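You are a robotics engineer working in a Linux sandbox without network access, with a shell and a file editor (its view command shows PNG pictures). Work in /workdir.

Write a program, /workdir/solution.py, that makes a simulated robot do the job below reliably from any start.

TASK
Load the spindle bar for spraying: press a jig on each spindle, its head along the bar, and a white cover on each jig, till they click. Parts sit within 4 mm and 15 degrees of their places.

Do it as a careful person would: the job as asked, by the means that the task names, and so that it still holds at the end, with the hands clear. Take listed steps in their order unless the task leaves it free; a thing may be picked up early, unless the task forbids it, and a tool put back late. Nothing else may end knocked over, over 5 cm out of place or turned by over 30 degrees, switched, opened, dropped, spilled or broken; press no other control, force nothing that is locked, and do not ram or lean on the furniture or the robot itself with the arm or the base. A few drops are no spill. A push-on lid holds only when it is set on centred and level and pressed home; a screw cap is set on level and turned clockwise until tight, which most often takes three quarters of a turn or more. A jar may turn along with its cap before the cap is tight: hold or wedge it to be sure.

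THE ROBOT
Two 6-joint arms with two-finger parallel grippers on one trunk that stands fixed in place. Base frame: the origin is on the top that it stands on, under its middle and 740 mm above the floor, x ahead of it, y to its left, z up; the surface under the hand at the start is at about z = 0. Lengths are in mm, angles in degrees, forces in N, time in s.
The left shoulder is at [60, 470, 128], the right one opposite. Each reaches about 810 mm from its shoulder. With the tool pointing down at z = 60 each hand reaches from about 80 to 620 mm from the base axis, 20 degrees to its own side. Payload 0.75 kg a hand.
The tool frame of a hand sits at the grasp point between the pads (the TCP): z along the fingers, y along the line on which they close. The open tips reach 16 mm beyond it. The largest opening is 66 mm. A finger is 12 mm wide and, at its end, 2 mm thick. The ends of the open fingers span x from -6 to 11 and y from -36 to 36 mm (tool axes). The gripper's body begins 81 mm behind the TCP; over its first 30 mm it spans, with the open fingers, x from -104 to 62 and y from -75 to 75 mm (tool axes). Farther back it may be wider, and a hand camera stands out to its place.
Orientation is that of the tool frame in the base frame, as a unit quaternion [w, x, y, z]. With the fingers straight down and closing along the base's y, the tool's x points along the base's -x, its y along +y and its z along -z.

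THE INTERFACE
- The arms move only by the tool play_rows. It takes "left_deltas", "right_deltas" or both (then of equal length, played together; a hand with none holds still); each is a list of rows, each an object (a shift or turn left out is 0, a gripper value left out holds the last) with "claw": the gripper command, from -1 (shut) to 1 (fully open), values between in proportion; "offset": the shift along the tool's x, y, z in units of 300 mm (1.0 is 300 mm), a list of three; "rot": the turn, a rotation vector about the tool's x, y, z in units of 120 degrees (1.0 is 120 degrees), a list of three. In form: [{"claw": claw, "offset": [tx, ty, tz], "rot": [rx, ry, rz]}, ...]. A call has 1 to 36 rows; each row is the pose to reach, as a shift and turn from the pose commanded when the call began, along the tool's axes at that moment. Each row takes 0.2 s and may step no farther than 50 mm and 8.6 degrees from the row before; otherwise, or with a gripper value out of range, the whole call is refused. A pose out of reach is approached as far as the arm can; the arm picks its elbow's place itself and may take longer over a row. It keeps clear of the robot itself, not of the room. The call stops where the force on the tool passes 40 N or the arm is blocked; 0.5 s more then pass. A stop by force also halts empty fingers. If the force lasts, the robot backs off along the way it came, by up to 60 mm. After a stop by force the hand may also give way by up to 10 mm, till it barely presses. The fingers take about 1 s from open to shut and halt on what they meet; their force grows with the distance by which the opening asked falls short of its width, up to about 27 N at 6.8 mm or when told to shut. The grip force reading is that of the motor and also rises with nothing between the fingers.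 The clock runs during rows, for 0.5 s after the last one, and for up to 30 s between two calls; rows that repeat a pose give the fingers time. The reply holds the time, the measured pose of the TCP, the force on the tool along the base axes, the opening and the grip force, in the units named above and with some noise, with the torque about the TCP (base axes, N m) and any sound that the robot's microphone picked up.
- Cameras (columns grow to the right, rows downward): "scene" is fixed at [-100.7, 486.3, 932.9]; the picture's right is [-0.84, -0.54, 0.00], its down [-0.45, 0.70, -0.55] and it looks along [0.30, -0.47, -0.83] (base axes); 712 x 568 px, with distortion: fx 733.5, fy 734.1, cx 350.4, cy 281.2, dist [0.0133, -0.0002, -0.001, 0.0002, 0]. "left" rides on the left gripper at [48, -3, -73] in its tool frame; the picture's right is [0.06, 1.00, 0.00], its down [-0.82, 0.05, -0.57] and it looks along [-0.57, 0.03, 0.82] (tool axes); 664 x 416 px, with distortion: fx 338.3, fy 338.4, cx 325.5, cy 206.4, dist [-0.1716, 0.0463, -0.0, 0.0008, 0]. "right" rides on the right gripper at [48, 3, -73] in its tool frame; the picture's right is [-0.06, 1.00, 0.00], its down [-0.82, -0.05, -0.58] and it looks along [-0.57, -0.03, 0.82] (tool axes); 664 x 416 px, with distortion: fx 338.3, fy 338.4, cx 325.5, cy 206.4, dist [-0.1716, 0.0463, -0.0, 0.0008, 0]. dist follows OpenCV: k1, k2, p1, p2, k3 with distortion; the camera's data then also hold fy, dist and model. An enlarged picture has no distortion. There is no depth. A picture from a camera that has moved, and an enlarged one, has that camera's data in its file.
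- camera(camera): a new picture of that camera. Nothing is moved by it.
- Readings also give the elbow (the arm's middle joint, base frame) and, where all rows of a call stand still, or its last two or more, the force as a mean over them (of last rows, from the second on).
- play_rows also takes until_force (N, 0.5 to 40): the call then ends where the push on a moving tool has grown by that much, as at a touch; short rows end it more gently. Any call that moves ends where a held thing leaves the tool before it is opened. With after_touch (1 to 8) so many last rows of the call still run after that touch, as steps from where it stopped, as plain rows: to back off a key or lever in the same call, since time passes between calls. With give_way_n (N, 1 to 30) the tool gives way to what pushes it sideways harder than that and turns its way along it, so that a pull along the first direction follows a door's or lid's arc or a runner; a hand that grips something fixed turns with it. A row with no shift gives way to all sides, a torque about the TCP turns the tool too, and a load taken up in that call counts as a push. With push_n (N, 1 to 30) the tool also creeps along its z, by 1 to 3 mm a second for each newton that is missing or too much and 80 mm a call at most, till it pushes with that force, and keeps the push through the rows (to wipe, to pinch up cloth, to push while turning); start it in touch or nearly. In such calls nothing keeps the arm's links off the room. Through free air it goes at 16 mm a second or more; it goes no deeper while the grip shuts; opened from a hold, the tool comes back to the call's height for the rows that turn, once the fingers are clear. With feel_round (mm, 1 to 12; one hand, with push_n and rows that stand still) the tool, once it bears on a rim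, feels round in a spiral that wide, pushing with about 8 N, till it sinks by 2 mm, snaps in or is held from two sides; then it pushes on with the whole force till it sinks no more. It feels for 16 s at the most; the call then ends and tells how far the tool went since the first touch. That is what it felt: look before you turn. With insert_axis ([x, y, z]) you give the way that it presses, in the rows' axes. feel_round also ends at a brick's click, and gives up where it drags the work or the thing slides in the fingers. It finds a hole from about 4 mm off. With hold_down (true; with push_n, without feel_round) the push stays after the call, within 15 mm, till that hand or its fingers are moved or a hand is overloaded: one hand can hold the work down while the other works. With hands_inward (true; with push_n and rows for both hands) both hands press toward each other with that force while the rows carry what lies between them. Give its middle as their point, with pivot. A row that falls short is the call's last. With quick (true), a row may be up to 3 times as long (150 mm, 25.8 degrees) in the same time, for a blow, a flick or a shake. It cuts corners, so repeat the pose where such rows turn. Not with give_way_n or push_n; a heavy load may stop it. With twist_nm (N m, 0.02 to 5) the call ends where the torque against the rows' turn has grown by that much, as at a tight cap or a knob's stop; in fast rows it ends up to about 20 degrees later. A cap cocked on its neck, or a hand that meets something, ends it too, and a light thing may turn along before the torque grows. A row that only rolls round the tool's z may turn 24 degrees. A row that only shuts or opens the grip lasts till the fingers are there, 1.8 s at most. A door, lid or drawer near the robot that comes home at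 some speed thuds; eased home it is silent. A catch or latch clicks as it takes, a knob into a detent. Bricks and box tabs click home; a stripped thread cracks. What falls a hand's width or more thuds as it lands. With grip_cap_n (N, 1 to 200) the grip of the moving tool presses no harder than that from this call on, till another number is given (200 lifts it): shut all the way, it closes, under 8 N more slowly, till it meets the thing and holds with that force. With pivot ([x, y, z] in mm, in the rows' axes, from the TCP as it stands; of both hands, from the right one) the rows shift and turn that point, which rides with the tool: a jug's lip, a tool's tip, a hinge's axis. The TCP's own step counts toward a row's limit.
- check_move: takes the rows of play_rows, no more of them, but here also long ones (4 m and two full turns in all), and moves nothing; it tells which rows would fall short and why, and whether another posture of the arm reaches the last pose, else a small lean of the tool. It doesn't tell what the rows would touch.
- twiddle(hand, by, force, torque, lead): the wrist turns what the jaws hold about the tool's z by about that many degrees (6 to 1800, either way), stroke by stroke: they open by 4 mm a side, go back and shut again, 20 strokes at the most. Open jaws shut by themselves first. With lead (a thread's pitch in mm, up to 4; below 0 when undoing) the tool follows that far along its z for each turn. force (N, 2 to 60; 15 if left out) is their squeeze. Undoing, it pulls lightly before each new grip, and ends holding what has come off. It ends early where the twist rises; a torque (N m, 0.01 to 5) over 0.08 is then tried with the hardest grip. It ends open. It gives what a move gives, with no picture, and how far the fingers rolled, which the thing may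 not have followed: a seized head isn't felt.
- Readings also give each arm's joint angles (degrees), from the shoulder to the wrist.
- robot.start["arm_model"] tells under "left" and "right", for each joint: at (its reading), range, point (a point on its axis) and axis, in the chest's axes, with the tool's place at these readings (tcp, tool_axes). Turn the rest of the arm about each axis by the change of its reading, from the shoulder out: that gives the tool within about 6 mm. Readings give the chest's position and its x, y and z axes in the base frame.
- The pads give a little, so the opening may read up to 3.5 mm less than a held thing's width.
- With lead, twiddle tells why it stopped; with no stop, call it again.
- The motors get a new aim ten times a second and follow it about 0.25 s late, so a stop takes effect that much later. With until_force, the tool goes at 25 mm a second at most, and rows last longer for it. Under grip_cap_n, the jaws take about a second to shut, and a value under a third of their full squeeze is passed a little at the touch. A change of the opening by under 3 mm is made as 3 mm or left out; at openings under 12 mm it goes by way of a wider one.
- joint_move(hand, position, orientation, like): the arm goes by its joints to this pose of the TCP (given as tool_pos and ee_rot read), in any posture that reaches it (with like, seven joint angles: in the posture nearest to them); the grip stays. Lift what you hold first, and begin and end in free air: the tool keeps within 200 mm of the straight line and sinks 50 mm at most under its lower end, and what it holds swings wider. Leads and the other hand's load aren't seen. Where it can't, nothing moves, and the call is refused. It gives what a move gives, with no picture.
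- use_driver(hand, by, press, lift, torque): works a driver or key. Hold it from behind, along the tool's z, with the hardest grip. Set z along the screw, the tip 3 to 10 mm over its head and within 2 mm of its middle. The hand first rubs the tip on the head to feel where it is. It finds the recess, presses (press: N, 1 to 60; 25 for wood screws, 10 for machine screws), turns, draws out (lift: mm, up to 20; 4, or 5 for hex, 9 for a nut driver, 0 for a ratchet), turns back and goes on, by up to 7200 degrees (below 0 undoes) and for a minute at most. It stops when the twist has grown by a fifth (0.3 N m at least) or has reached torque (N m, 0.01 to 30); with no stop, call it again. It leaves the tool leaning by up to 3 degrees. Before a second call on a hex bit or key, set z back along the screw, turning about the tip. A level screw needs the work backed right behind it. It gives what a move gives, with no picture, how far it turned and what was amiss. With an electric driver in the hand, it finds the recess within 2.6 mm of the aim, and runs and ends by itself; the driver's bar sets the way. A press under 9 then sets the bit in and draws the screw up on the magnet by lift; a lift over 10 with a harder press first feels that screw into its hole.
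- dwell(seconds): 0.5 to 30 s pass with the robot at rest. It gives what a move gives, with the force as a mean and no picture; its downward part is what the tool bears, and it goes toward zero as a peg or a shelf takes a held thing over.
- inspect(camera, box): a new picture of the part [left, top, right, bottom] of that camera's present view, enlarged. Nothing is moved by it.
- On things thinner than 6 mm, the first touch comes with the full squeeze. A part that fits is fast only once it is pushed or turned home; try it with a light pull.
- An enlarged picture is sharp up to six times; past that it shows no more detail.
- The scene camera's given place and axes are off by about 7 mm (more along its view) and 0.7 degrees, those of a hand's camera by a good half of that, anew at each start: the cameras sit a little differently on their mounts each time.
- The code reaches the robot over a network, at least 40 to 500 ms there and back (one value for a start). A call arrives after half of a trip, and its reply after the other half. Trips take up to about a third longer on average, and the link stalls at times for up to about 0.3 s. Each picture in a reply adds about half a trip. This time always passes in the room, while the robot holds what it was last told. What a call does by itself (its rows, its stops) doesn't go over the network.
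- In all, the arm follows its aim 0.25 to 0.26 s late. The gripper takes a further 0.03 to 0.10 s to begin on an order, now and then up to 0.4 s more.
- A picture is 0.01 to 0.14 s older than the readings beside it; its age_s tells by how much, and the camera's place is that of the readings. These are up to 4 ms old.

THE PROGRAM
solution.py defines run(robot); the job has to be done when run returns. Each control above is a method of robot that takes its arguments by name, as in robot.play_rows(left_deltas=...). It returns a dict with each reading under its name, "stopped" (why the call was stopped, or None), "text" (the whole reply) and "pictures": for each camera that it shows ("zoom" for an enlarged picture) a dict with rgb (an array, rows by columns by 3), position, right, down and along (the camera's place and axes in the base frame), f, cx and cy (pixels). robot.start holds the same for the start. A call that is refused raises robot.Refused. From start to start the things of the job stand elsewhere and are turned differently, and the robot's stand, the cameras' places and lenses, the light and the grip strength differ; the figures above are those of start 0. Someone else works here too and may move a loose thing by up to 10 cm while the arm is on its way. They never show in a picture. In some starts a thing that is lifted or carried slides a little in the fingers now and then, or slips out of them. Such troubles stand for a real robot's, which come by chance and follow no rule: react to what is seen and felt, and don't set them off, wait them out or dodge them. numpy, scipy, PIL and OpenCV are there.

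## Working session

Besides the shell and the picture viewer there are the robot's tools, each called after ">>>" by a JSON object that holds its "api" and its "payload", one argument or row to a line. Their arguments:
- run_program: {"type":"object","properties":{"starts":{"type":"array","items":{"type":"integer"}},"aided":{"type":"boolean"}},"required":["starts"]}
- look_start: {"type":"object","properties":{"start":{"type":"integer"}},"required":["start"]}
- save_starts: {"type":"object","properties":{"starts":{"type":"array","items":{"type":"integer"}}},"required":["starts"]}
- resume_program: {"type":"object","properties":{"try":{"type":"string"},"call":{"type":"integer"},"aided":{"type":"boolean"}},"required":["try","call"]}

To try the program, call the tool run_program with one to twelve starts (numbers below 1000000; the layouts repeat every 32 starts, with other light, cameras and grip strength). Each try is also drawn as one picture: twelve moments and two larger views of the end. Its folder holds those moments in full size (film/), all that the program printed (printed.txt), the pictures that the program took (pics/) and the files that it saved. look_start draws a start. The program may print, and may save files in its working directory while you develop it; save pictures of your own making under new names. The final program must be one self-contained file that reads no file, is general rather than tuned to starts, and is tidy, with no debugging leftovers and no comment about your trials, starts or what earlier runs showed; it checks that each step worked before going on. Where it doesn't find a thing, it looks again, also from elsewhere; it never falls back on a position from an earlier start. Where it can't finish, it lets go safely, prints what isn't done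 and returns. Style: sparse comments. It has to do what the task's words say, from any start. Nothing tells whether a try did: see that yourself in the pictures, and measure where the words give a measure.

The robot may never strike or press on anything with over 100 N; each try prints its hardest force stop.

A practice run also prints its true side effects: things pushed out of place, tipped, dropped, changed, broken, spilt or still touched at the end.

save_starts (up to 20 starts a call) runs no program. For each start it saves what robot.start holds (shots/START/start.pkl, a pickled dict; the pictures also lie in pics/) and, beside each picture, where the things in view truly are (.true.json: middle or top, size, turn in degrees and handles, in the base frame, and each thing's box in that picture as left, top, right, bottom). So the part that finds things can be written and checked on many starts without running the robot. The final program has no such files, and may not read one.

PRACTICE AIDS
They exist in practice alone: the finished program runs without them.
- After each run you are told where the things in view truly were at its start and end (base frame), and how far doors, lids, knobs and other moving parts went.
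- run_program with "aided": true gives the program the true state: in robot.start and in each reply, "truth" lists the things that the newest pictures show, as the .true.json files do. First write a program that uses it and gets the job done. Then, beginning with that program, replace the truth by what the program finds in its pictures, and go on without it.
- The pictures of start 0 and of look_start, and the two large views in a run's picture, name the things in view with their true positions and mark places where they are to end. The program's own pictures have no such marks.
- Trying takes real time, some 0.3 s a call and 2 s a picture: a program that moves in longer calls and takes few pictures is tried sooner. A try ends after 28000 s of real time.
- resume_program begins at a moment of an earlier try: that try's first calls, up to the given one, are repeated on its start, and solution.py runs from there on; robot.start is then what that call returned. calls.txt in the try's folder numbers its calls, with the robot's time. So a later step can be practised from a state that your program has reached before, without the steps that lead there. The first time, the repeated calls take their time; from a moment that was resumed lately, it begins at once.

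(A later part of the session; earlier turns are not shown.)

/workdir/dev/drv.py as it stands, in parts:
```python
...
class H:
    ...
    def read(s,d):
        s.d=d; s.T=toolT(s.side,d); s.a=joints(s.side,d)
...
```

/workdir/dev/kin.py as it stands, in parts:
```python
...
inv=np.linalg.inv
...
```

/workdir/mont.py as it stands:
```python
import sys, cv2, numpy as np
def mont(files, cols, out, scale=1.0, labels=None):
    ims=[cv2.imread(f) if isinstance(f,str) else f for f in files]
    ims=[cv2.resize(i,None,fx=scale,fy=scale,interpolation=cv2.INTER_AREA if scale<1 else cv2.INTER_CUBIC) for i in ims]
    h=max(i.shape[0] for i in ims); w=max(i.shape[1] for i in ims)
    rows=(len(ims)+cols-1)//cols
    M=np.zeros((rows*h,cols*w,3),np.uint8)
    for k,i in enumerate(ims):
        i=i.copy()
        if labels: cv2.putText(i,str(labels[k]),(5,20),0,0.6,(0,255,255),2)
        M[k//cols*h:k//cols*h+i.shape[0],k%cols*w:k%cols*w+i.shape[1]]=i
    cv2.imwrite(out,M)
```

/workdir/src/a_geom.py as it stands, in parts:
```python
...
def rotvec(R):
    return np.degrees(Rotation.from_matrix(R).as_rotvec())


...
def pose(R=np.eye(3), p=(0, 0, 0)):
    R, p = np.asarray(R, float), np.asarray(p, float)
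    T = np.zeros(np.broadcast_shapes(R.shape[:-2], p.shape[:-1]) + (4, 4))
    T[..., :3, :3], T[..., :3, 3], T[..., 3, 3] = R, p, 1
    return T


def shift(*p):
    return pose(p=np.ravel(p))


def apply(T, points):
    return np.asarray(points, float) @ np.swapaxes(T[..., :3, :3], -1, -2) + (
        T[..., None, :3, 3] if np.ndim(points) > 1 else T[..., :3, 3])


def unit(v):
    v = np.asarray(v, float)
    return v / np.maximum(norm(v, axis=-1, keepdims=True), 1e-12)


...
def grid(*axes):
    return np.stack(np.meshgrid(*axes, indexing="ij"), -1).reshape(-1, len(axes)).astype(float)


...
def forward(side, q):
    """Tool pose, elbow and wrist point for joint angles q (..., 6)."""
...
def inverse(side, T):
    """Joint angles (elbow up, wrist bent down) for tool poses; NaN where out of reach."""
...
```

View /workdir/v/a.png

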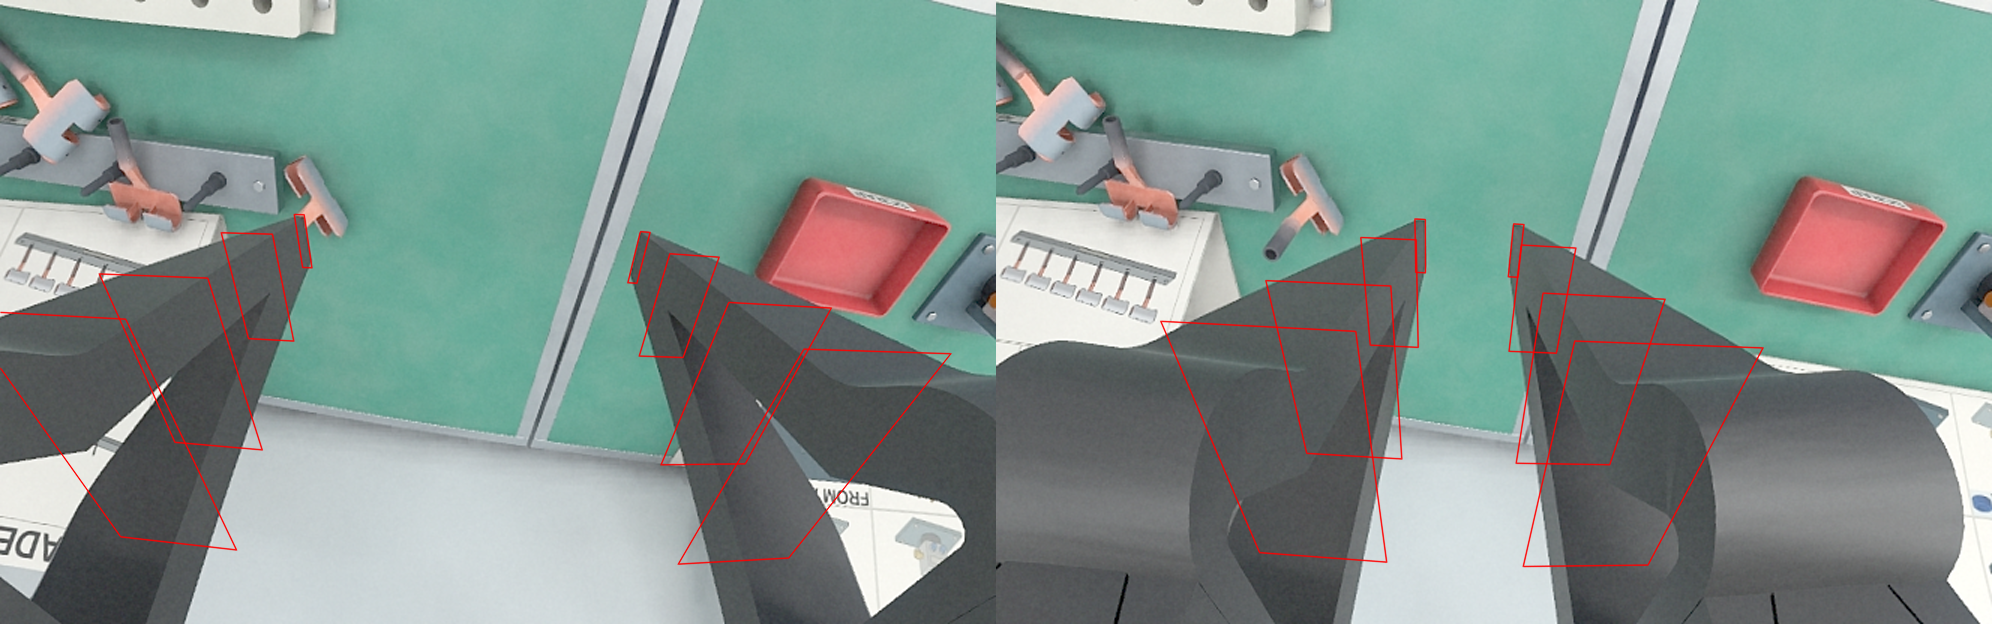

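```bash
cd /workdir; cat > src/b_shapes.py <<'E'

# ---------------------------------------------------------------- shapes

GREEN, ORANGE, GREY, DARK, WHITE, CREAM = range(6)


def refine(sheet, step):
    """Subdivides a grid of vertices (m, n, k) until no edge is longer than step."""
    for _ in range(2):
        counts = np.ceil(norm(np.diff(sheet[..., :3], axis=0), axis=-1).max(1) / step).clip(1).astype(int)
        strips = [np.linspace(a, b, n, endpoint=False) for a, b, n in zip(sheet, sheet[1:], counts)]
        sheet = np.concatenate(strips + [sheet[-1:]]).swapaxes(0, 1)
    return sheet


def thin_out(points, cell):
    """Indices of one point per cell."""
    key = np.floor(points / cell).astype(np.int64) @ [1 << 40, 1 << 20, 1]
    return np.unique(key, return_index=True)[1]


def lathe(profile, x=0.0, y=0.0, segments=16):
    a = np.linspace(0, 2 * np.pi, segments + 1)
    return np.array([np.c_[x + r * np.cos(a), y + r * np.sin(a), np.full(len(a), z)] for r, z in profile])


def plate(x, y, z):
    return grid(x, y, [z]).reshape(2, 2, 3)


def box_sides(x, y, z):
    ring = [(x[0], y[0]), (x[1], y[0]), (x[1], y[1]), (x[0], y[1]), (x[0], y[0])]
    return np.array([[(*corner, height) for corner in ring] for height in z], float)


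def arch(x, half, top, rise, feet, power=2.4):
    """U-shaped section at x, from the foot at -y over the top to the foot at +y."""
    a = np.linspace(np.pi, 0, 13)
    y = half * np.sign(np.cos(a)) * np.abs(np.cos(a)) ** (2 / power)
    z = top - rise + rise * np.abs(np.sin(a)) ** (2 / power)
    return np.c_[np.full(15, x), np.r_[-half, y, half], np.r_[feet[0], z, feet[1]]]


class Shape:
    """A body made of sheets: its possible outline edges, surface points and distance field."""

    def __init__(self, outlined, plain=(), step=2.5, field=True):
        edges = [self.edges_of(refine(sheet, step)) for sheet in outlined]
        self.edge_at, self.edge_along, self.side_a, self.side_b = np.concatenate(edges, 1)
        fine = np.vstack([refine(s, step * 0.28).reshape(-1, 3) for s in [*outlined, *plain]])
        self.points = fine[thin_out(fine, step)]
        self.low, self.high = fine.min(0), fine.max(0)
        self.centre = (self.low + self.high) / 2
        self.radius = norm(self.points - self.centre, axis=1).max()
        self.field = None
        if field:
            self.corner = self.low - 16
            empty = np.ones(np.ceil(self.high - self.low + 33).astype(int), bool)
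            empty[tuple(np.rint(fine - self.corner).astype(int).T)] = False
            self.field = ndimage.distance_transform_edt(empty).astype(np.float32)

    @staticmethod
    def edges_of(sheet):
        found = []
        for s in (sheet, sheet.swapaxes(0, 1)):
            at, along = (s[:, 1:] + s[:, :-1]) / 2, np.diff(s, axis=1)
            across = np.diff(at, axis=0)
            if np.allclose(s[0], s[-1]):
                sides = across, -np.roll(across, 1, 0)
                at, along = at[:-1], along[:-1]
            else:
                sides = np.concatenate([across, -across[-1:]]), np.concatenate([across[:1], -across])
            found.append(np.reshape([at, along, *sides], (4, -1, 3)))
        return np.concatenate(found, 1)

    def distance(self, points):
        """Distance from the surface, good up to 16 mm."""
        index = np.rint(points - self.corner).astype(np.int32)
        return self.field[tuple(np.clip(index[..., k], 0, self.field.shape[k] - 1) for k in range(3))]

    def hides(self, points, directions, start=0.0):
        """Whether rays from these points run into the body."""
        steps = np.arange(start, 2 * self.radius, 1.3, dtype=np.float32)[:, None, None]
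        return (self.distance(points.astype(np.float32) + steps * directions.astype(np.float32)) < 0.5).any(0)


def jig_shape():
    """Origin at the socket's mouth, z up the stem, x along the head, the long wall at +y."""
    socket = lathe([(3.8, 0), (6, 0), (6, 36), (6.3, 36.6), (6.3, 39.6), (3.5, 41.6)])
    neck = np.array([box_sides((-w, w), y, [z])[0] for z, w, y in
                     [(41, 5, (-2.6, 3.2)), (55, 5.3, (2.7, 6.8)), (64, 6.3, (5.9, 9.1)), (68, 7.6, (7.2, 9.7))]])
    sections = [(8, 100, 78, 68), (26, 100, 78, 68), (30, 99.6, 79, 69.5), (33, 96.5, 80, 70)]
    heads = [np.array([arch(sign * x, 9.8, top, top - 90, feet) for x, top, *feet in sections]) for sign in (-1, 1)]
    bridge = grid([-8, 8], [9.8], [68, 91]).reshape(2, 2, 3)
    ribs = [grid([x], [-8.5, 8.5], [79, 85]).reshape(2, 2, 3) for x in (-9, 9)]
    return Shape([socket, neck, *heads, bridge], ribs)


def cover_shape():
    """Origin in the middle, x along the cover, z toward its crown."""
    half = [(21, 12.5, 15.5, -12), (25.5, 12.5, 15.5, -15.5), (30, 12.5, 15.5, -15.5),
            (33, 12.2, 14.8, -15), (35, 11.5, 13, -13), (36, 10.7, 10.8, -11)]
    sections = [(-x, *rest) for x, *rest in half[::-1]] + half
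    return Shape([np.array([arch(x, w, top, top - 3.5, (foot, foot)) for x, w, top, foot in sections])])


JIG, COVER = jig_shape(), cover_shape()

# The bar, rack and tray have x along their length and the origin on the table.
PINS = 90.0 * (np.arange(6) - 2.5)
SEAT_HEIGHT, PIN_TOP, BAR_TOP = 33.0, 68.0, 16.0
PIN = [(6.5, 16), (6.5, 19), (5, 19), (5, SEAT_HEIGHT), (3.1, SEAT_HEIGHT), (3.1, 64), (1.5, PIN_TOP)]
BAR = Shape([plate((-275, 275), (-25, 25), BAR_TOP)] + [lathe(PIN, x) for x in PINS],
            [box_sides((-275, 275), (-25, 25), (0, BAR_TOP))], step=3.5, field=False)
HOLES = 44.0 * (np.arange(6) - 2.5)
RACK = Shape([plate((-135, 135), (-20, 20), 30)],
             [box_sides((-135, 135), (-20, 20), (0, 30)), plate((-152, 152), (-20, 20), 5)], step=3.5, field=False)
TRAY = Shape([plate((-88.5, 88.5), (-66.5, 66.5), 15)],
             [box_sides((-88.5, 88.5), (-66.5, 66.5), (0, 15))], step=4, field=False)
LEAFLET = Shape([np.array([[(x, 96, 0), (x, 0, 265)] for x in (-210, 210)], float)],
                [np.array([[(x, -96, 0), (x, 0, 265)] for x in (-210, 210)], float)], step=7, field=False)

# Sections of a finger in tool axes: z, x from and to, y from and to (outward from the pad).
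FINGER = np.array([(-73, -21, 21, 5, 26), (-58, -21, 21, 5, 26), (-50, -28, 28, 4.5, 26), (-42, -27, 27, 4, 24.5),
                   (-35, -24, 21.5, 3.4, 22), (-20, -17.5, 16.5, 2.3, 17), (0, -10, 12.5, 1, 9), (16, -3.5, 8.5, 0, 2)])
FINGER_TIP = np.array([2.5, 0.0, 16.0])
HAND_BOXES = np.array([((-18, -76, -99), (28, 76, -73)), ((18, -14, -96), (64, 14, -69)),
                       ((-108, -23, -139), (-40, 23, -95)), ((-43, -22, -135), (15, 22, -85)),
                       ((-44, -44, -240), (44, 44, -132))], float)


def finger_corners(opening, sign, grow=0.0):
    return np.array([[(x, sign * (opening / 2 + y), z + grow) for x in (x0 - grow, x1 + grow) for y in (y0 - grow, y1 + grow)]
                     for z, x0, x1, y0, y1 in FINGER])


def hand_corners(opening):
    boxes = [grid(*box.T) for box in HAND_BOXES]
    return np.vstack([finger_corners(opening, sign).reshape(-1, 3) for sign in (-1, 1)] + boxes)


def box_distance(outside):
    """Signed distance from the overshoots along three axes."""
    return np.sqrt(sum(np.maximum(d, 0) ** 2 for d in outside)) + np.minimum(np.maximum.reduce(outside), 0)


def finger_distance(points, opening):
    x, y, z = points[..., 0], np.abs(points[..., 1]) - opening / 2, points[..., 2]
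    x0, x1, y0, y1 = (np.interp(z, FINGER[:, 0], FINGER[:, k]) for k in range(1, 5))
    return box_distance([0.93 * np.maximum(x0 - x, x - x1), np.maximum(y0 - y, 0.93 * (y - y1)), np.maximum(z - 16, -73 - z)])


def body_distance(points):
    return np.minimum.reduce([box_distance([np.maximum(low[k] - points[..., k], points[..., k] - high[k]) for k in range(3)])
                              for low, high in HAND_BOXES])

E
cat > src/c_view.py <<'E'

# ---------------------------------------------------------------- pictures and calibration

CANVAS = (800, 480)


def camera_pose(picture):
    axes = np.c_[picture["right"], picture["down"], picture["along"]]
    return pose(Rotation.from_matrix(axes).as_matrix(), picture["position"])


class Model:
    """How an arm and its camera truly stand, against what their readings say."""

    # Spread of the errors: six joints, camera turn, camera shift, base tilt, base shift, lens.
    SPREAD = np.array([0.6] * 3 + [3.0] * 3 + [0.3] * 3 + [3.0] * 3 + [0.2] * 2 + [2.0] * 3 + [0.4, 0.7, 0.7])

    def __init__(self, side, start):
        self.side = side
        picture = start["pictures"][side]
        signs = [-1, 1, 1, -1, 1, -1] if side == "left" else 1
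        q = np.array(start["arm_model"][side]["at"])[[0, 1, 3, 4, 5, 6]] * signs
        self.given_mount = inv(forward(side, q)[0]) @ camera_pose(picture)
        self.given_f = picture["f"]
        K = np.array([[picture["f"], 0, picture["cx"]], [0, picture.get("fy", picture["f"]), picture["cy"]], [0, 0, 1]])
        straight = np.array([[picture["f"], 0, CANVAS[0] / 2], [0, picture["f"], CANVAS[1] / 2], [0, 0, 1]])
        self.maps = cv2.initUndistortRectifyMap(K, np.array(picture.get("dist", np.zeros(5))), None, straight, CANVAS, cv2.CV_32FC1)
        height, width = picture["rgb"].shape[:2]
        self.frame = (self.maps[0] > 2) & (self.maps[0] < width - 3) & (self.maps[1] > 2) & (self.maps[1] < height - 3)
        self.level = np.eye(4)
        self.set_errors(np.zeros(len(self.SPREAD)))

    def set_errors(self, e):
        self.errors, self.offsets = e, e[:6]
        self.mount = pose(rot(e[6:9]), e[9:12]) @ self.given_mount
        foot = SHOULDER[self.side] * [1, 1, 0]
        self.base = self.level @ pose(rot([e[12], e[13], 0]), foot + e[14:17]) @ shift(-foot)
        self.f = self.given_f * (1 + e[17] / 100)
        self.centre = np.array(CANVAS) / 2 + e[18:20]

    def tool(self, q):
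        return self.base @ forward(self.side, q + self.offsets)[0]

    def solve(self, T):
        return inverse(self.side, inv(self.base) @ T) - self.offsets


class View:
    """An undistorted picture of a hand camera."""

    def __init__(self, picture, model, opening):
        self.model, self.opening = model, opening
        self.q = inverse(model.side, camera_pose(picture) @ inv(model.given_mount))
        self.rgb = cv2.remap(picture["rgb"], *model.maps, cv2.INTER_CUBIC, borderMode=cv2.BORDER_REPLICATE)
        self.colours = None
        self.locate()

    def locate(self):
        self.tool = self.model.tool(self.q)
        self.pose = self.tool @ self.model.mount
        self.eye, self.from_base = self.pose[:3, 3], inv(self.pose)
        free = self.model.frame.astype(np.uint8)
        for sign in (-1, 1):
            sections = finger_corners(self.opening, sign, 0.7)[2:]
            for pair in zip(sections, sections[1:]):
                outline = self.project(apply(self.tool, np.vstack(pair)))
                cv2.fillConvexPoly(free, cv2.convexHull(np.int32(np.rint(outline))), 0)
        self.free = cv2.erode(free, np.ones((3, 3), np.uint8))

    def project(self, points):
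        local = apply(self.from_base, points)
        return self.model.centre + self.model.f * local[..., :2] / np.maximum(local[..., 2:], 5)

    def shows(self, pixels):
        return sample(self.free, pixels, cv2.INTER_NEAREST) > 0


def sample(image, pixels, mode=cv2.INTER_LINEAR):
    """Image values at pixel positions (..., 2); zero outside."""
    flat = np.reshape(pixels, (-1, 2)).astype(np.float32)
    padded = np.zeros((len(flat) // 256 + 1, 256, 2), np.float32)
    padded.reshape(-1, 2)[:len(flat)] = flat
    values = cv2.remap(image, padded, None, mode)
    return values.reshape(-1, *image.shape[2:])[:len(flat)].reshape(np.shape(pixels)[:-1] + image.shape[2:])


def features(view):
    gray = cv2.cvtColor(view.rgb, cv2.COLOR_RGB2GRAY)
    mask = view.free & (cv2.blur(view.rgb.max(2), (5, 5)) > 50)
    keys, desc = cv2.SIFT_create(900, contrastThreshold=0.02).detectAndCompute(gray, mask)
    if len(keys) < 12:
        return np.zeros((0, 2)), None
    return np.array([k.pt for k in keys]) - 0.25, np.sqrt(desc / desc.sum(1, keepdims=True))


def match_views(views):
    """Rows of: view, other view, pixel, other pixel."""
    rows = [np.zeros((0, 6))]
    found = [(k, *features(view)) for k, view in enumerate(views)]
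    for (i, at_i, desc_i), (j, at_j, desc_j) in itertools.combinations([f for f in found if len(f[1])], 2):
        likeness = desc_i @ desc_j.T
        best = likeness.argmax(1)
        second, first = np.partition(likeness, -2, axis=1)[:, -2:].T
        keep = (1 - first < 0.55 * (1 - second)) & (likeness.argmax(0)[best] == np.arange(len(best)))
        if keep.sum() < 12:
            continue
        a, b = at_i[keep], at_j[best[keep]]
        rays = [(at - v.model.centre) / v.model.f for at, v in ((a, views[i]), (b, views[j]))]
        inliers = cv2.findEssentialMat(*rays, np.eye(3), cv2.USAC_DEFAULT, 0.999, 0.004)[1]
        if inliers is not None and inliers.sum() >= 12:
            keep = np.flatnonzero(inliers)
            keep = keep[::1 + len(keep) // 80]
            rows.append(np.c_[np.full(len(keep), i), np.full(len(keep), j), a[keep], b[keep]])
    return np.vstack(rows)


def calibrate(models, views):
    """Fits the arms' errors so that rays to the same features meet. Returns how many do."""
    matches = match_views(views)
    i, j = matches[:, :2].astype(int).T
    q = np.array([v.q for v in views])
    spread = np.tile(Model.SPREAD, len(models))

    def misses(x):
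        cameras, lenses = np.zeros((len(views), 4, 4)), np.zeros((len(views), 3))
        for model, errors in zip(models, np.split(x, len(models))):
            model.set_errors(errors.copy())
            own = np.array([v.model is model for v in views])
            cameras[own], lenses[own] = model.tool(q[own]) @ model.mount, (*model.centre, model.f)
        a, b = (np.einsum("nij,nj->ni", cameras[k, :3, :3], unit(np.c_[at - lenses[k, :2], lenses[k, 2]]))
                for k, at in ((i, matches[:, 2:4]), (j, matches[:, 4:6])))
        baseline = unit(cameras[j, :3, 3] - cameras[i, :3, 3])
        across_a, across_b = np.cross(baseline, a), np.cross(baseline, b)
        return lenses[i, 2] * np.sum(across_a * b, 1) / np.sqrt(np.sum(across_a ** 2 + across_b ** 2, 1) + 1e-9)

    x = np.concatenate([model.errors for model in models])
    for tolerance in (30, 20, 12, 7, 4, 2, 1, 0.7, 0.5, 0.5, 0.5):
        r = misses(x)
        J = np.stack([misses(x + 1e-3 * step) - r for step in np.eye(len(x))], 1) / 1e-3
        weight = (1 + (r / tolerance) ** 2) ** -1.5 / (2 * tolerance) ** 2
        x = x - np.linalg.solve(J.T @ (J * weight[:, None]) + np.diag(spread ** -2), J.T @ (weight * r) + x / spread ** 2)
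    agreeing = int(np.sum(np.abs(misses(x)) < 0.7))
    for view in views:
        view.locate()
    return agreeing

E
cat > dev/load.py <<'E'
import pickle,time,sys,glob,json,os
for _f in sorted(glob.glob('/workdir/src/[a-y]_*.py')): exec(compile(open(_f).read(),_f,'exec'))
np.set_printoptions(precision=2,suppress=True,linewidth=200)
sys.path.insert(0,'/workdir')
from mont import mont
def startof(s): return pickle.load(open(f'/workdir/shots/{s}/start.pkl','rb'))
E
cat > pickviews.py <<'E'
exec(open('dev/load.py').read())
st=startof(0); rng=np.random.default_rng(0)
G=grid(np.arange(30,520,35),np.arange(-400,500,35),[12]); G=G[(np.hypot(G[:,0],G[:,1])>60)&(np.hypot(G[:,0]-60,abs(G[:,1])-470)>110)]
LP=grid([0],np.arange(-150,200,50),np.arange(40,260,40)); LP[:,0]=470+.36*LP[:,2]
HC=hand_corners(66)
def safe(side,q):
    T,e,w=forward(side,q); P=apply(T,HC)
    return (P[...,2].min(-1)>140)&np.all((P[...,0]<385+.36*P[...,2])|(P[...,2]>310),-1)&(np.hypot(P[...,0],P[...,1]).min(-1)>110)&(np.hypot(P[...,0]-60,abs(P[...,1])-470).min(-1)>130)&((P[...,1]*(1 if side=='left' else -1)).min(-1)>-220)&(P[...,0].min(-1)>0)&(abs(P[...,1]).max(-1)<600)
m=Model('left',st); v=View(st['pictures']['left'],m,66)
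Q=np.c_[rng.uniform(-75,5,60000),rng.uniform(-45,35,60000),rng.uniform(40,140,60000),rng.uniform(-70,70,60000),rng.uniform(30,118,60000),rng.uniform(-150,150,60000)]; Q=np.round(Q/2)*2
Q=Q[safe('left',Q)]; T=forward('left',Q)[0]; Q=Q[(T[:,2,3]<290)][:5000]; print(len(Q))
def vis(q,P):
    C=m.tool(q)@m.mount; Y=apply(inv(C),P); uv=m.centre+m.f*Y[...,:2]/np.maximum(Y[...,2:],5); return v.shows(uv),C[:,None,:3,3]-P
MIR=np.array([-1,1,1,-1,1,-1])
s,d=vis(Q,G); sl,dl=vis(Q,LP); dist=norm(d,axis=-1); u=unit(d)
w=s*np.clip(330/dist,0,1.2)**1.5*np.clip((u[...,2]-.3)/.3,0,1)
# the right arm takes the mirrored views
Gm=G*[1,-1,1]; s2,d2=vis(Q,Gm); u2=unit(d2)*[1,-1,1]; w2=s2*np.clip(330/norm(d2,axis=-1),0,1.2)**1.5*np.clip((u2[...,2]-.3)/.3,0,1)
I=w[...,None,None]*(np.eye(3)-u[...,:,None]*u[...,None,:])+w2[...,None,None]*(np.eye(3)-u2[...,:,None]*u2[...,None,:]); I=I.astype(np.float32)
lw=(sl*np.clip(330/norm(dl,axis=-1),0,1)).mean(1)
# calibration information: camera pose jacobians wrt errors
J=[]; C0=m.tool(Q)@m.mount
for k in range(17):
    e=np.zeros(20); e[k]=.01*Model.SPREAD[k]; m.set_errors(e); C=m.tool(Q)@m.mount
    J.append(np.c_[(C[:,:3,3]-C0[:,:3,3])/1.0,rotvec(C[:,:3,:3]@C0[:,:3,:3].transpose(0,2,1))*5]/.01)
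m.set_errors(np.zeros(20)); J=np.stack(J,-1); J=np.concatenate([J,np.tile(np.diag([10.]*6)[None],(len(Q),1,1))],-1)
J[:,:3,20:]=-np.cross(np.eye(3)[None],(C0[:,None,:3,3]-[470,0,100])).transpose(0,2,1)*(-np.radians(2))
HI=np.einsum('nij,nik->njk',J,J)*(lw+.1*w.mean(1))[:,None,None]*3
sel=[]; N=14
def score(base,cand=slice(None)):
    A=np.eye(3)*.03+I[base].sum(0); B=np.eye(23)+HI[base].sum(0)
    M=A+I[cand]; tr=(M[...,0,0]*M[...,1,1]+M[...,0,0]*M[...,2,2]+M[...,1,1]*M[...,2,2]-M[...,0,1]**2-M[...,0,2]**2-M[...,1,2]**2)/np.linalg.det(M)
    return -np.sqrt(tr).mean(-1)*40+np.linalg.slogdet(B+HI[cand])[1]*.5,np.sqrt(tr)
for k in range(N): sel.append(int(score(sel)[0].argmax()))
for k in range(N): rest=sel[:k]+sel[k+1:]; sc,tr=score(rest); sel[k]=int(sc.argmax())
print('worst',np.percentile(tr[sel[-1]],[50,90,99,100]),'leaf',lw[sel],'count',np.percentile((w[sel]>.2).sum(0)+(w2[sel]>.2).sum(0),[0,5,50]))
PARK=np.array([0,-30,100,0,100,0.]); S=np.vstack([PARK,Q[sel]]); n=len(S)
D=np.array([[np.abs((a-b)*[1.5,1.5,1.5,1,1,.7]).max()+1000*(not safe('left',np.linspace(a,b,20)).all() and k and l) for l,b in enumerate(S)] for k,a in enumerate(S)])
best=None
for t in range(200):
    o=[0]+list(1+rng.permutation(n-1))+[0]; imp=True
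    while imp:
        imp=False
        for a in range(1,n-1):
            for b in range(a+1,n):
                if D[o[a-1],o[b]]+D[o[a],o[b+1]]<D[o[a-1],o[a]]+D[o[b],o[b+1]]-1e-9: o[a:b+1]=o[a:b+1][::-1]; imp=True
    c=sum(D[a,b] for a,b in zip(o,o[1:]))
    if best is None or c<best[0]: best=(c,o)
print(best[0]); S=S[best[1][1:-1]]; print(S.astype(int).tolist()); print(forward('left',S)[0][:,:3,3]); print([safe('left',np.linspace(PARK,s,20)).mean() for s in S[[0,-1]]],forward('left',PARK)[0][:3,3])
E
time python3 pickviews.py
```

```text
5000
worst [0.83 1.14 1.61 2.08] leaf [0.58 0.36 0.28 0.25 0.52 0.28 0.03 0.42 0.57 0.51 0.29 0.24 0.6  0.76] count [ 1.  6. 11.]
818.0
[[-12, -28, 116, -8, 90, 56], [-6, -4, 90, -2, 100, 80], [2, 10, 68, -14, 116, 144], [4, 8, 70, -16, 106, 150], [-8, -24, 114, -26, 60, 146], [-70, -2, 104, 56, 34, 120], [-48, 20, 66, -4, 50, 112], [-22, 0, 94, -50, 96, 0], [-74, 34, 42, 40, 90, -96], [-72, -22, 106, -20, 72, -66], [-72, -22, 106, -20, 72, -66], [-72, -30, 128, 2, 72, -58], [-70, -28, 124, 0, 66, -116], [-28, -6, 106, -64, 60, -76]]
[[267.9  397.39 233.63]
 [374.4  430.05 253.82]
 [416.05 438.98 286.88]
 [441.45 443.62 287.18]
 [378.46 348.67 270.8 ]
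 [315.11  39.83 272.  ]
 [451.24  19.53 267.15]
 [308.11 205.63 281.15]
 [333.7  -18.72 267.52]
 [ 97.47 144.41 288.74]
 [ 97.47 144.41 288.74]
 [138.42 250.12 179.23]
 [152.97 214.57 199.51]
 [347.69 140.95 288.46]]
[np.float64(1.0), np.float64(1.0)] [278.16 470.   323.48]
real	0m10.810s
user	0m9.767s
sys	0m0.943s
```

```bash
cd /workdir && ls -la . src dev && cat src/a_geom.py
```

```text
.:
total 9468
drwxr-xr-x  9 agent agent    4096 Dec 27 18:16 .
drwxr-xr-x 22 root  root     4096 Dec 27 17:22 ..
-rw-r--r--  1 agent agent     681 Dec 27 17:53 cal0.pkl
-rw-r--r--  1 agent agent     681 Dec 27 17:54 cal2.pkl
-rw-r--r--  1 agent agent     143 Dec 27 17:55 calc.py
-rw-r--r--  1 agent agent    1682 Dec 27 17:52 caltest.py
drwxr-xr-x  2 agent agent    4096 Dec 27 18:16 dev
-rw-r--r--  1 agent agent    2395 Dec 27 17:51 errfit.py
-rw-r--r--  1 agent agent    2392 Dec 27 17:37 lib0.py
-rw-r--r--  1 agent agent 5447296 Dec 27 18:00 m0.npy
-rw-r--r--  1 agent agent 4134976 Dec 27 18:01 m2.npy
-rw-r--r--  1 agent agent    1974 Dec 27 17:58 meas.py
-rw-r--r--  1 agent agent     634 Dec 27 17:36 mont.py
-rw-r--r--  1 agent agent    1245 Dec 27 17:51 o1
-rw-r--r--  1 agent agent    1273 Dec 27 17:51 o2
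-rw-r--r--  1 agent agent    3698 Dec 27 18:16 pickviews.py
drwxr-xr-x  2 agent agent    4096 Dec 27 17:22 pics
drwxr-xr-x  8 agent agent    4096 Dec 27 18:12 runs
-rw-r--r--  1 agent agent    4777 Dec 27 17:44 sfm.py
drwxr-xr-x 34 agent agent    4096 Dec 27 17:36 shots
-rw-r--r--  1 agent agent    8355 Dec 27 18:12 solution.py
drwxr-xr-x  2 agent agent    4096 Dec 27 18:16 src
drwxr-xr-x  3 agent agent    4096 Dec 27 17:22 start0
-rw-r--r--  1 agent agent     668 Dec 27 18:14 t.py
drwxr-xr-x  2 agent agent    4096 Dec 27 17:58 v

dev:
total 24
drwxr-xr-x 2 agent agent 4096 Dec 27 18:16 .
drwxr-xr-x 9 agent agent 4096 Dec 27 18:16 ..
-rw-r--r-- 1 agent agent 2587 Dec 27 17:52 cal.py
-rw-r--r-- 1 agent agent 4002 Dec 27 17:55 drv.py
-rw-r--r-- 1 agent agent 2260 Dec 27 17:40 kin.py
-rw-r--r-- 1 agent agent  325 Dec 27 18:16 load.py

src:
total 32
drwxr-xr-x 2 agent agent 4096 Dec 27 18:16 .
drwxr-xr-x 9 agent agent 4096 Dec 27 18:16 ..
-rw-r--r-- 1 agent agent 4211 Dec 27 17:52 a_geom.py
-rw-r--r-- 1 agent agent 7761 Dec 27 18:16 b_shapes.py
-rw-r--r-- 1 agent agent 6979 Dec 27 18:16 c_view.py
"""Loads the spindle bar: six jigs onto the spindles, then six covers onto the jigs.

Lengths are in mm, angles in degrees, poses are 4x4 matrices in the base frame.
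"""
import itertools

import cv2
import numpy as np
from scipy import ndimage
from scipy.spatial import cKDTree
from scipy.spatial.transform import Rotation

inv = np.linalg.inv
norm = np.linalg.norm
UP = np.array([0.0, 0.0, 1.0])
SIDES = ("left", "right")


# ---------------------------------------------------------------- geometry

def rot(vector):
    return cv2.Rodrigues(np.radians(np.asarray(vector, float)))[0]


def rotvec(R):
    return np.degrees(Rotation.from_matrix(R).as_rotvec())


def spin(axis, angle):
    """Rotation matrices about the coordinate axis 0, 1 or 2; angle may be an array."""
    angle = np.radians(np.asarray(angle, float))
    i, j = (axis + 1) % 3, (axis + 2) % 3
    R = np.zeros(angle.shape + (3, 3))
    R[..., axis, axis] = 1
    R[..., i, i] = R[..., j, j] = np.cos(angle)
    R[..., j, i] = np.sin(angle)
    R[..., i, j] = -R[..., j, i]
    return R


def pose(R=np.eye(3), p=(0, 0, 0)):
    R, p = np.asarray(R, float), np.asarray(p, float)
    T = np.zeros(np.broadcast_shapes(R.shape[:-2], p.shape[:-1]) + (4, 4))
    T[..., :3, :3], T[..., :3, 3], T[..., 3, 3] = R, p, 1
    return T


def shift(*p):
    return pose(p=np.ravel(p))


def apply(T, points):
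    return np.asarray(points, float) @ np.swapaxes(T[..., :3, :3], -1, -2) + (
        T[..., None, :3, 3] if np.ndim(points) > 1 else T[..., :3, 3])


def unit(v):
    v = np.asarray(v, float)
    return v / np.maximum(norm(v, axis=-1, keepdims=True), 1e-12)


def angle_between(a, b):
    return np.degrees(np.arccos(np.clip(np.sum(unit(a) * unit(b), -1), -1, 1)))


def gap(A, B):
    """Distance and angle between two poses."""
    cos = (np.sum(A[..., :3, :3] * B[..., :3, :3], (-1, -2)) - 1) / 2
    return norm(A[..., :3, 3] - B[..., :3, 3], axis=-1), np.degrees(np.arccos(np.clip(cos, -1, 1)))


def blend(A, B, fractions):
    t = np.asarray(fractions, float)[:, None]
    turn = Rotation.from_rotvec(t * np.radians(rotvec(A[:3, :3].T @ B[:3, :3]))).as_matrix()
    return pose(A[:3, :3] @ turn, A[:3, 3] + t * (B[:3, 3] - A[:3, 3]))


def grid(*axes):
    return np.stack(np.meshgrid(*axes, indexing="ij"), -1).reshape(-1, len(axes)).astype(float)


# ---------------------------------------------------------------- kinematics

SHOULDER = {"left": np.array([60.0, 470.0, 128.0]), "right": np.array([60.0, -470.0, 128.0])}
UPPER_ARM, UPPER_BEND, FOREARM, HAND = 305.85, 11.227, 300.0, 199.744
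LIMITS = np.array([[-175, 175], [-104, 70], [2, 178], [-175, 175], [-105, 126], [-175, 175]], float)
WRIST_TO_TOOL = np.array([[0.0, 0, 1], [0, 1, 0], [-1, 0, 0]])


def forward(side, q):
    """Tool pose, elbow and wrist point for joint angles q (..., 6)."""
    q = np.asarray(q, float)
    swing = spin(2, q[..., 0])
    elbow = SHOULDER[side] + UPPER_ARM * (swing @ spin(1, q[..., 1] + UPPER_BEND))[..., 2]
    R = swing @ spin(1, q[..., 1] + q[..., 2] - 90)
    wrist = elbow + FOREARM * R[..., 0]
    R = R @ spin(0, q[..., 3]) @ spin(1, q[..., 4]) @ spin(0, q[..., 5])
    return pose(R @ WRIST_TO_TOOL, wrist + HAND * R[..., 0]), elbow, wrist


def inverse(side, T):
    """Joint angles (elbow up, wrist bent down) for tool poses; NaN where out of reach."""
    w = T[..., :3, 3] - HAND * T[..., :3, 2] - SHOULDER[side]
    d = norm(w, axis=-1)
    d = np.where((d > 100) & (d < UPPER_ARM + FOREARM - 0.5), d, np.nan)
    lift = np.degrees(np.arccos((UPPER_ARM ** 2 + d * d - FOREARM ** 2) / (2 * UPPER_ARM * d)))
    knee = np.degrees(np.arccos((UPPER_ARM ** 2 + FOREARM ** 2 - d * d) / (2 * UPPER_ARM * FOREARM)))
    q1 = np.degrees(np.arctan2(w[..., 1], w[..., 0]))
    q2 = np.degrees(np.arctan2(np.hypot(w[..., 0], w[..., 1]), w[..., 2])) - lift - UPPER_BEND
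    q3 = 180 - knee + UPPER_BEND
    M = np.swapaxes(spin(2, q1) @ spin(1, q2 + q3 - 90), -1, -2) @ T[..., :3, :3] @ WRIST_TO_TOOL.T
    q4 = np.degrees(np.arctan2(M[..., 1, 0], -M[..., 2, 0]))
    q5 = np.degrees(np.arccos(np.clip(M[..., 0, 0], -1, 1)))
    q6 = np.degrees(np.arctan2(M[..., 0, 1], M[..., 0, 2]))
    return np.stack([q1, q2, q3, q4, q5, q6], -1)
```

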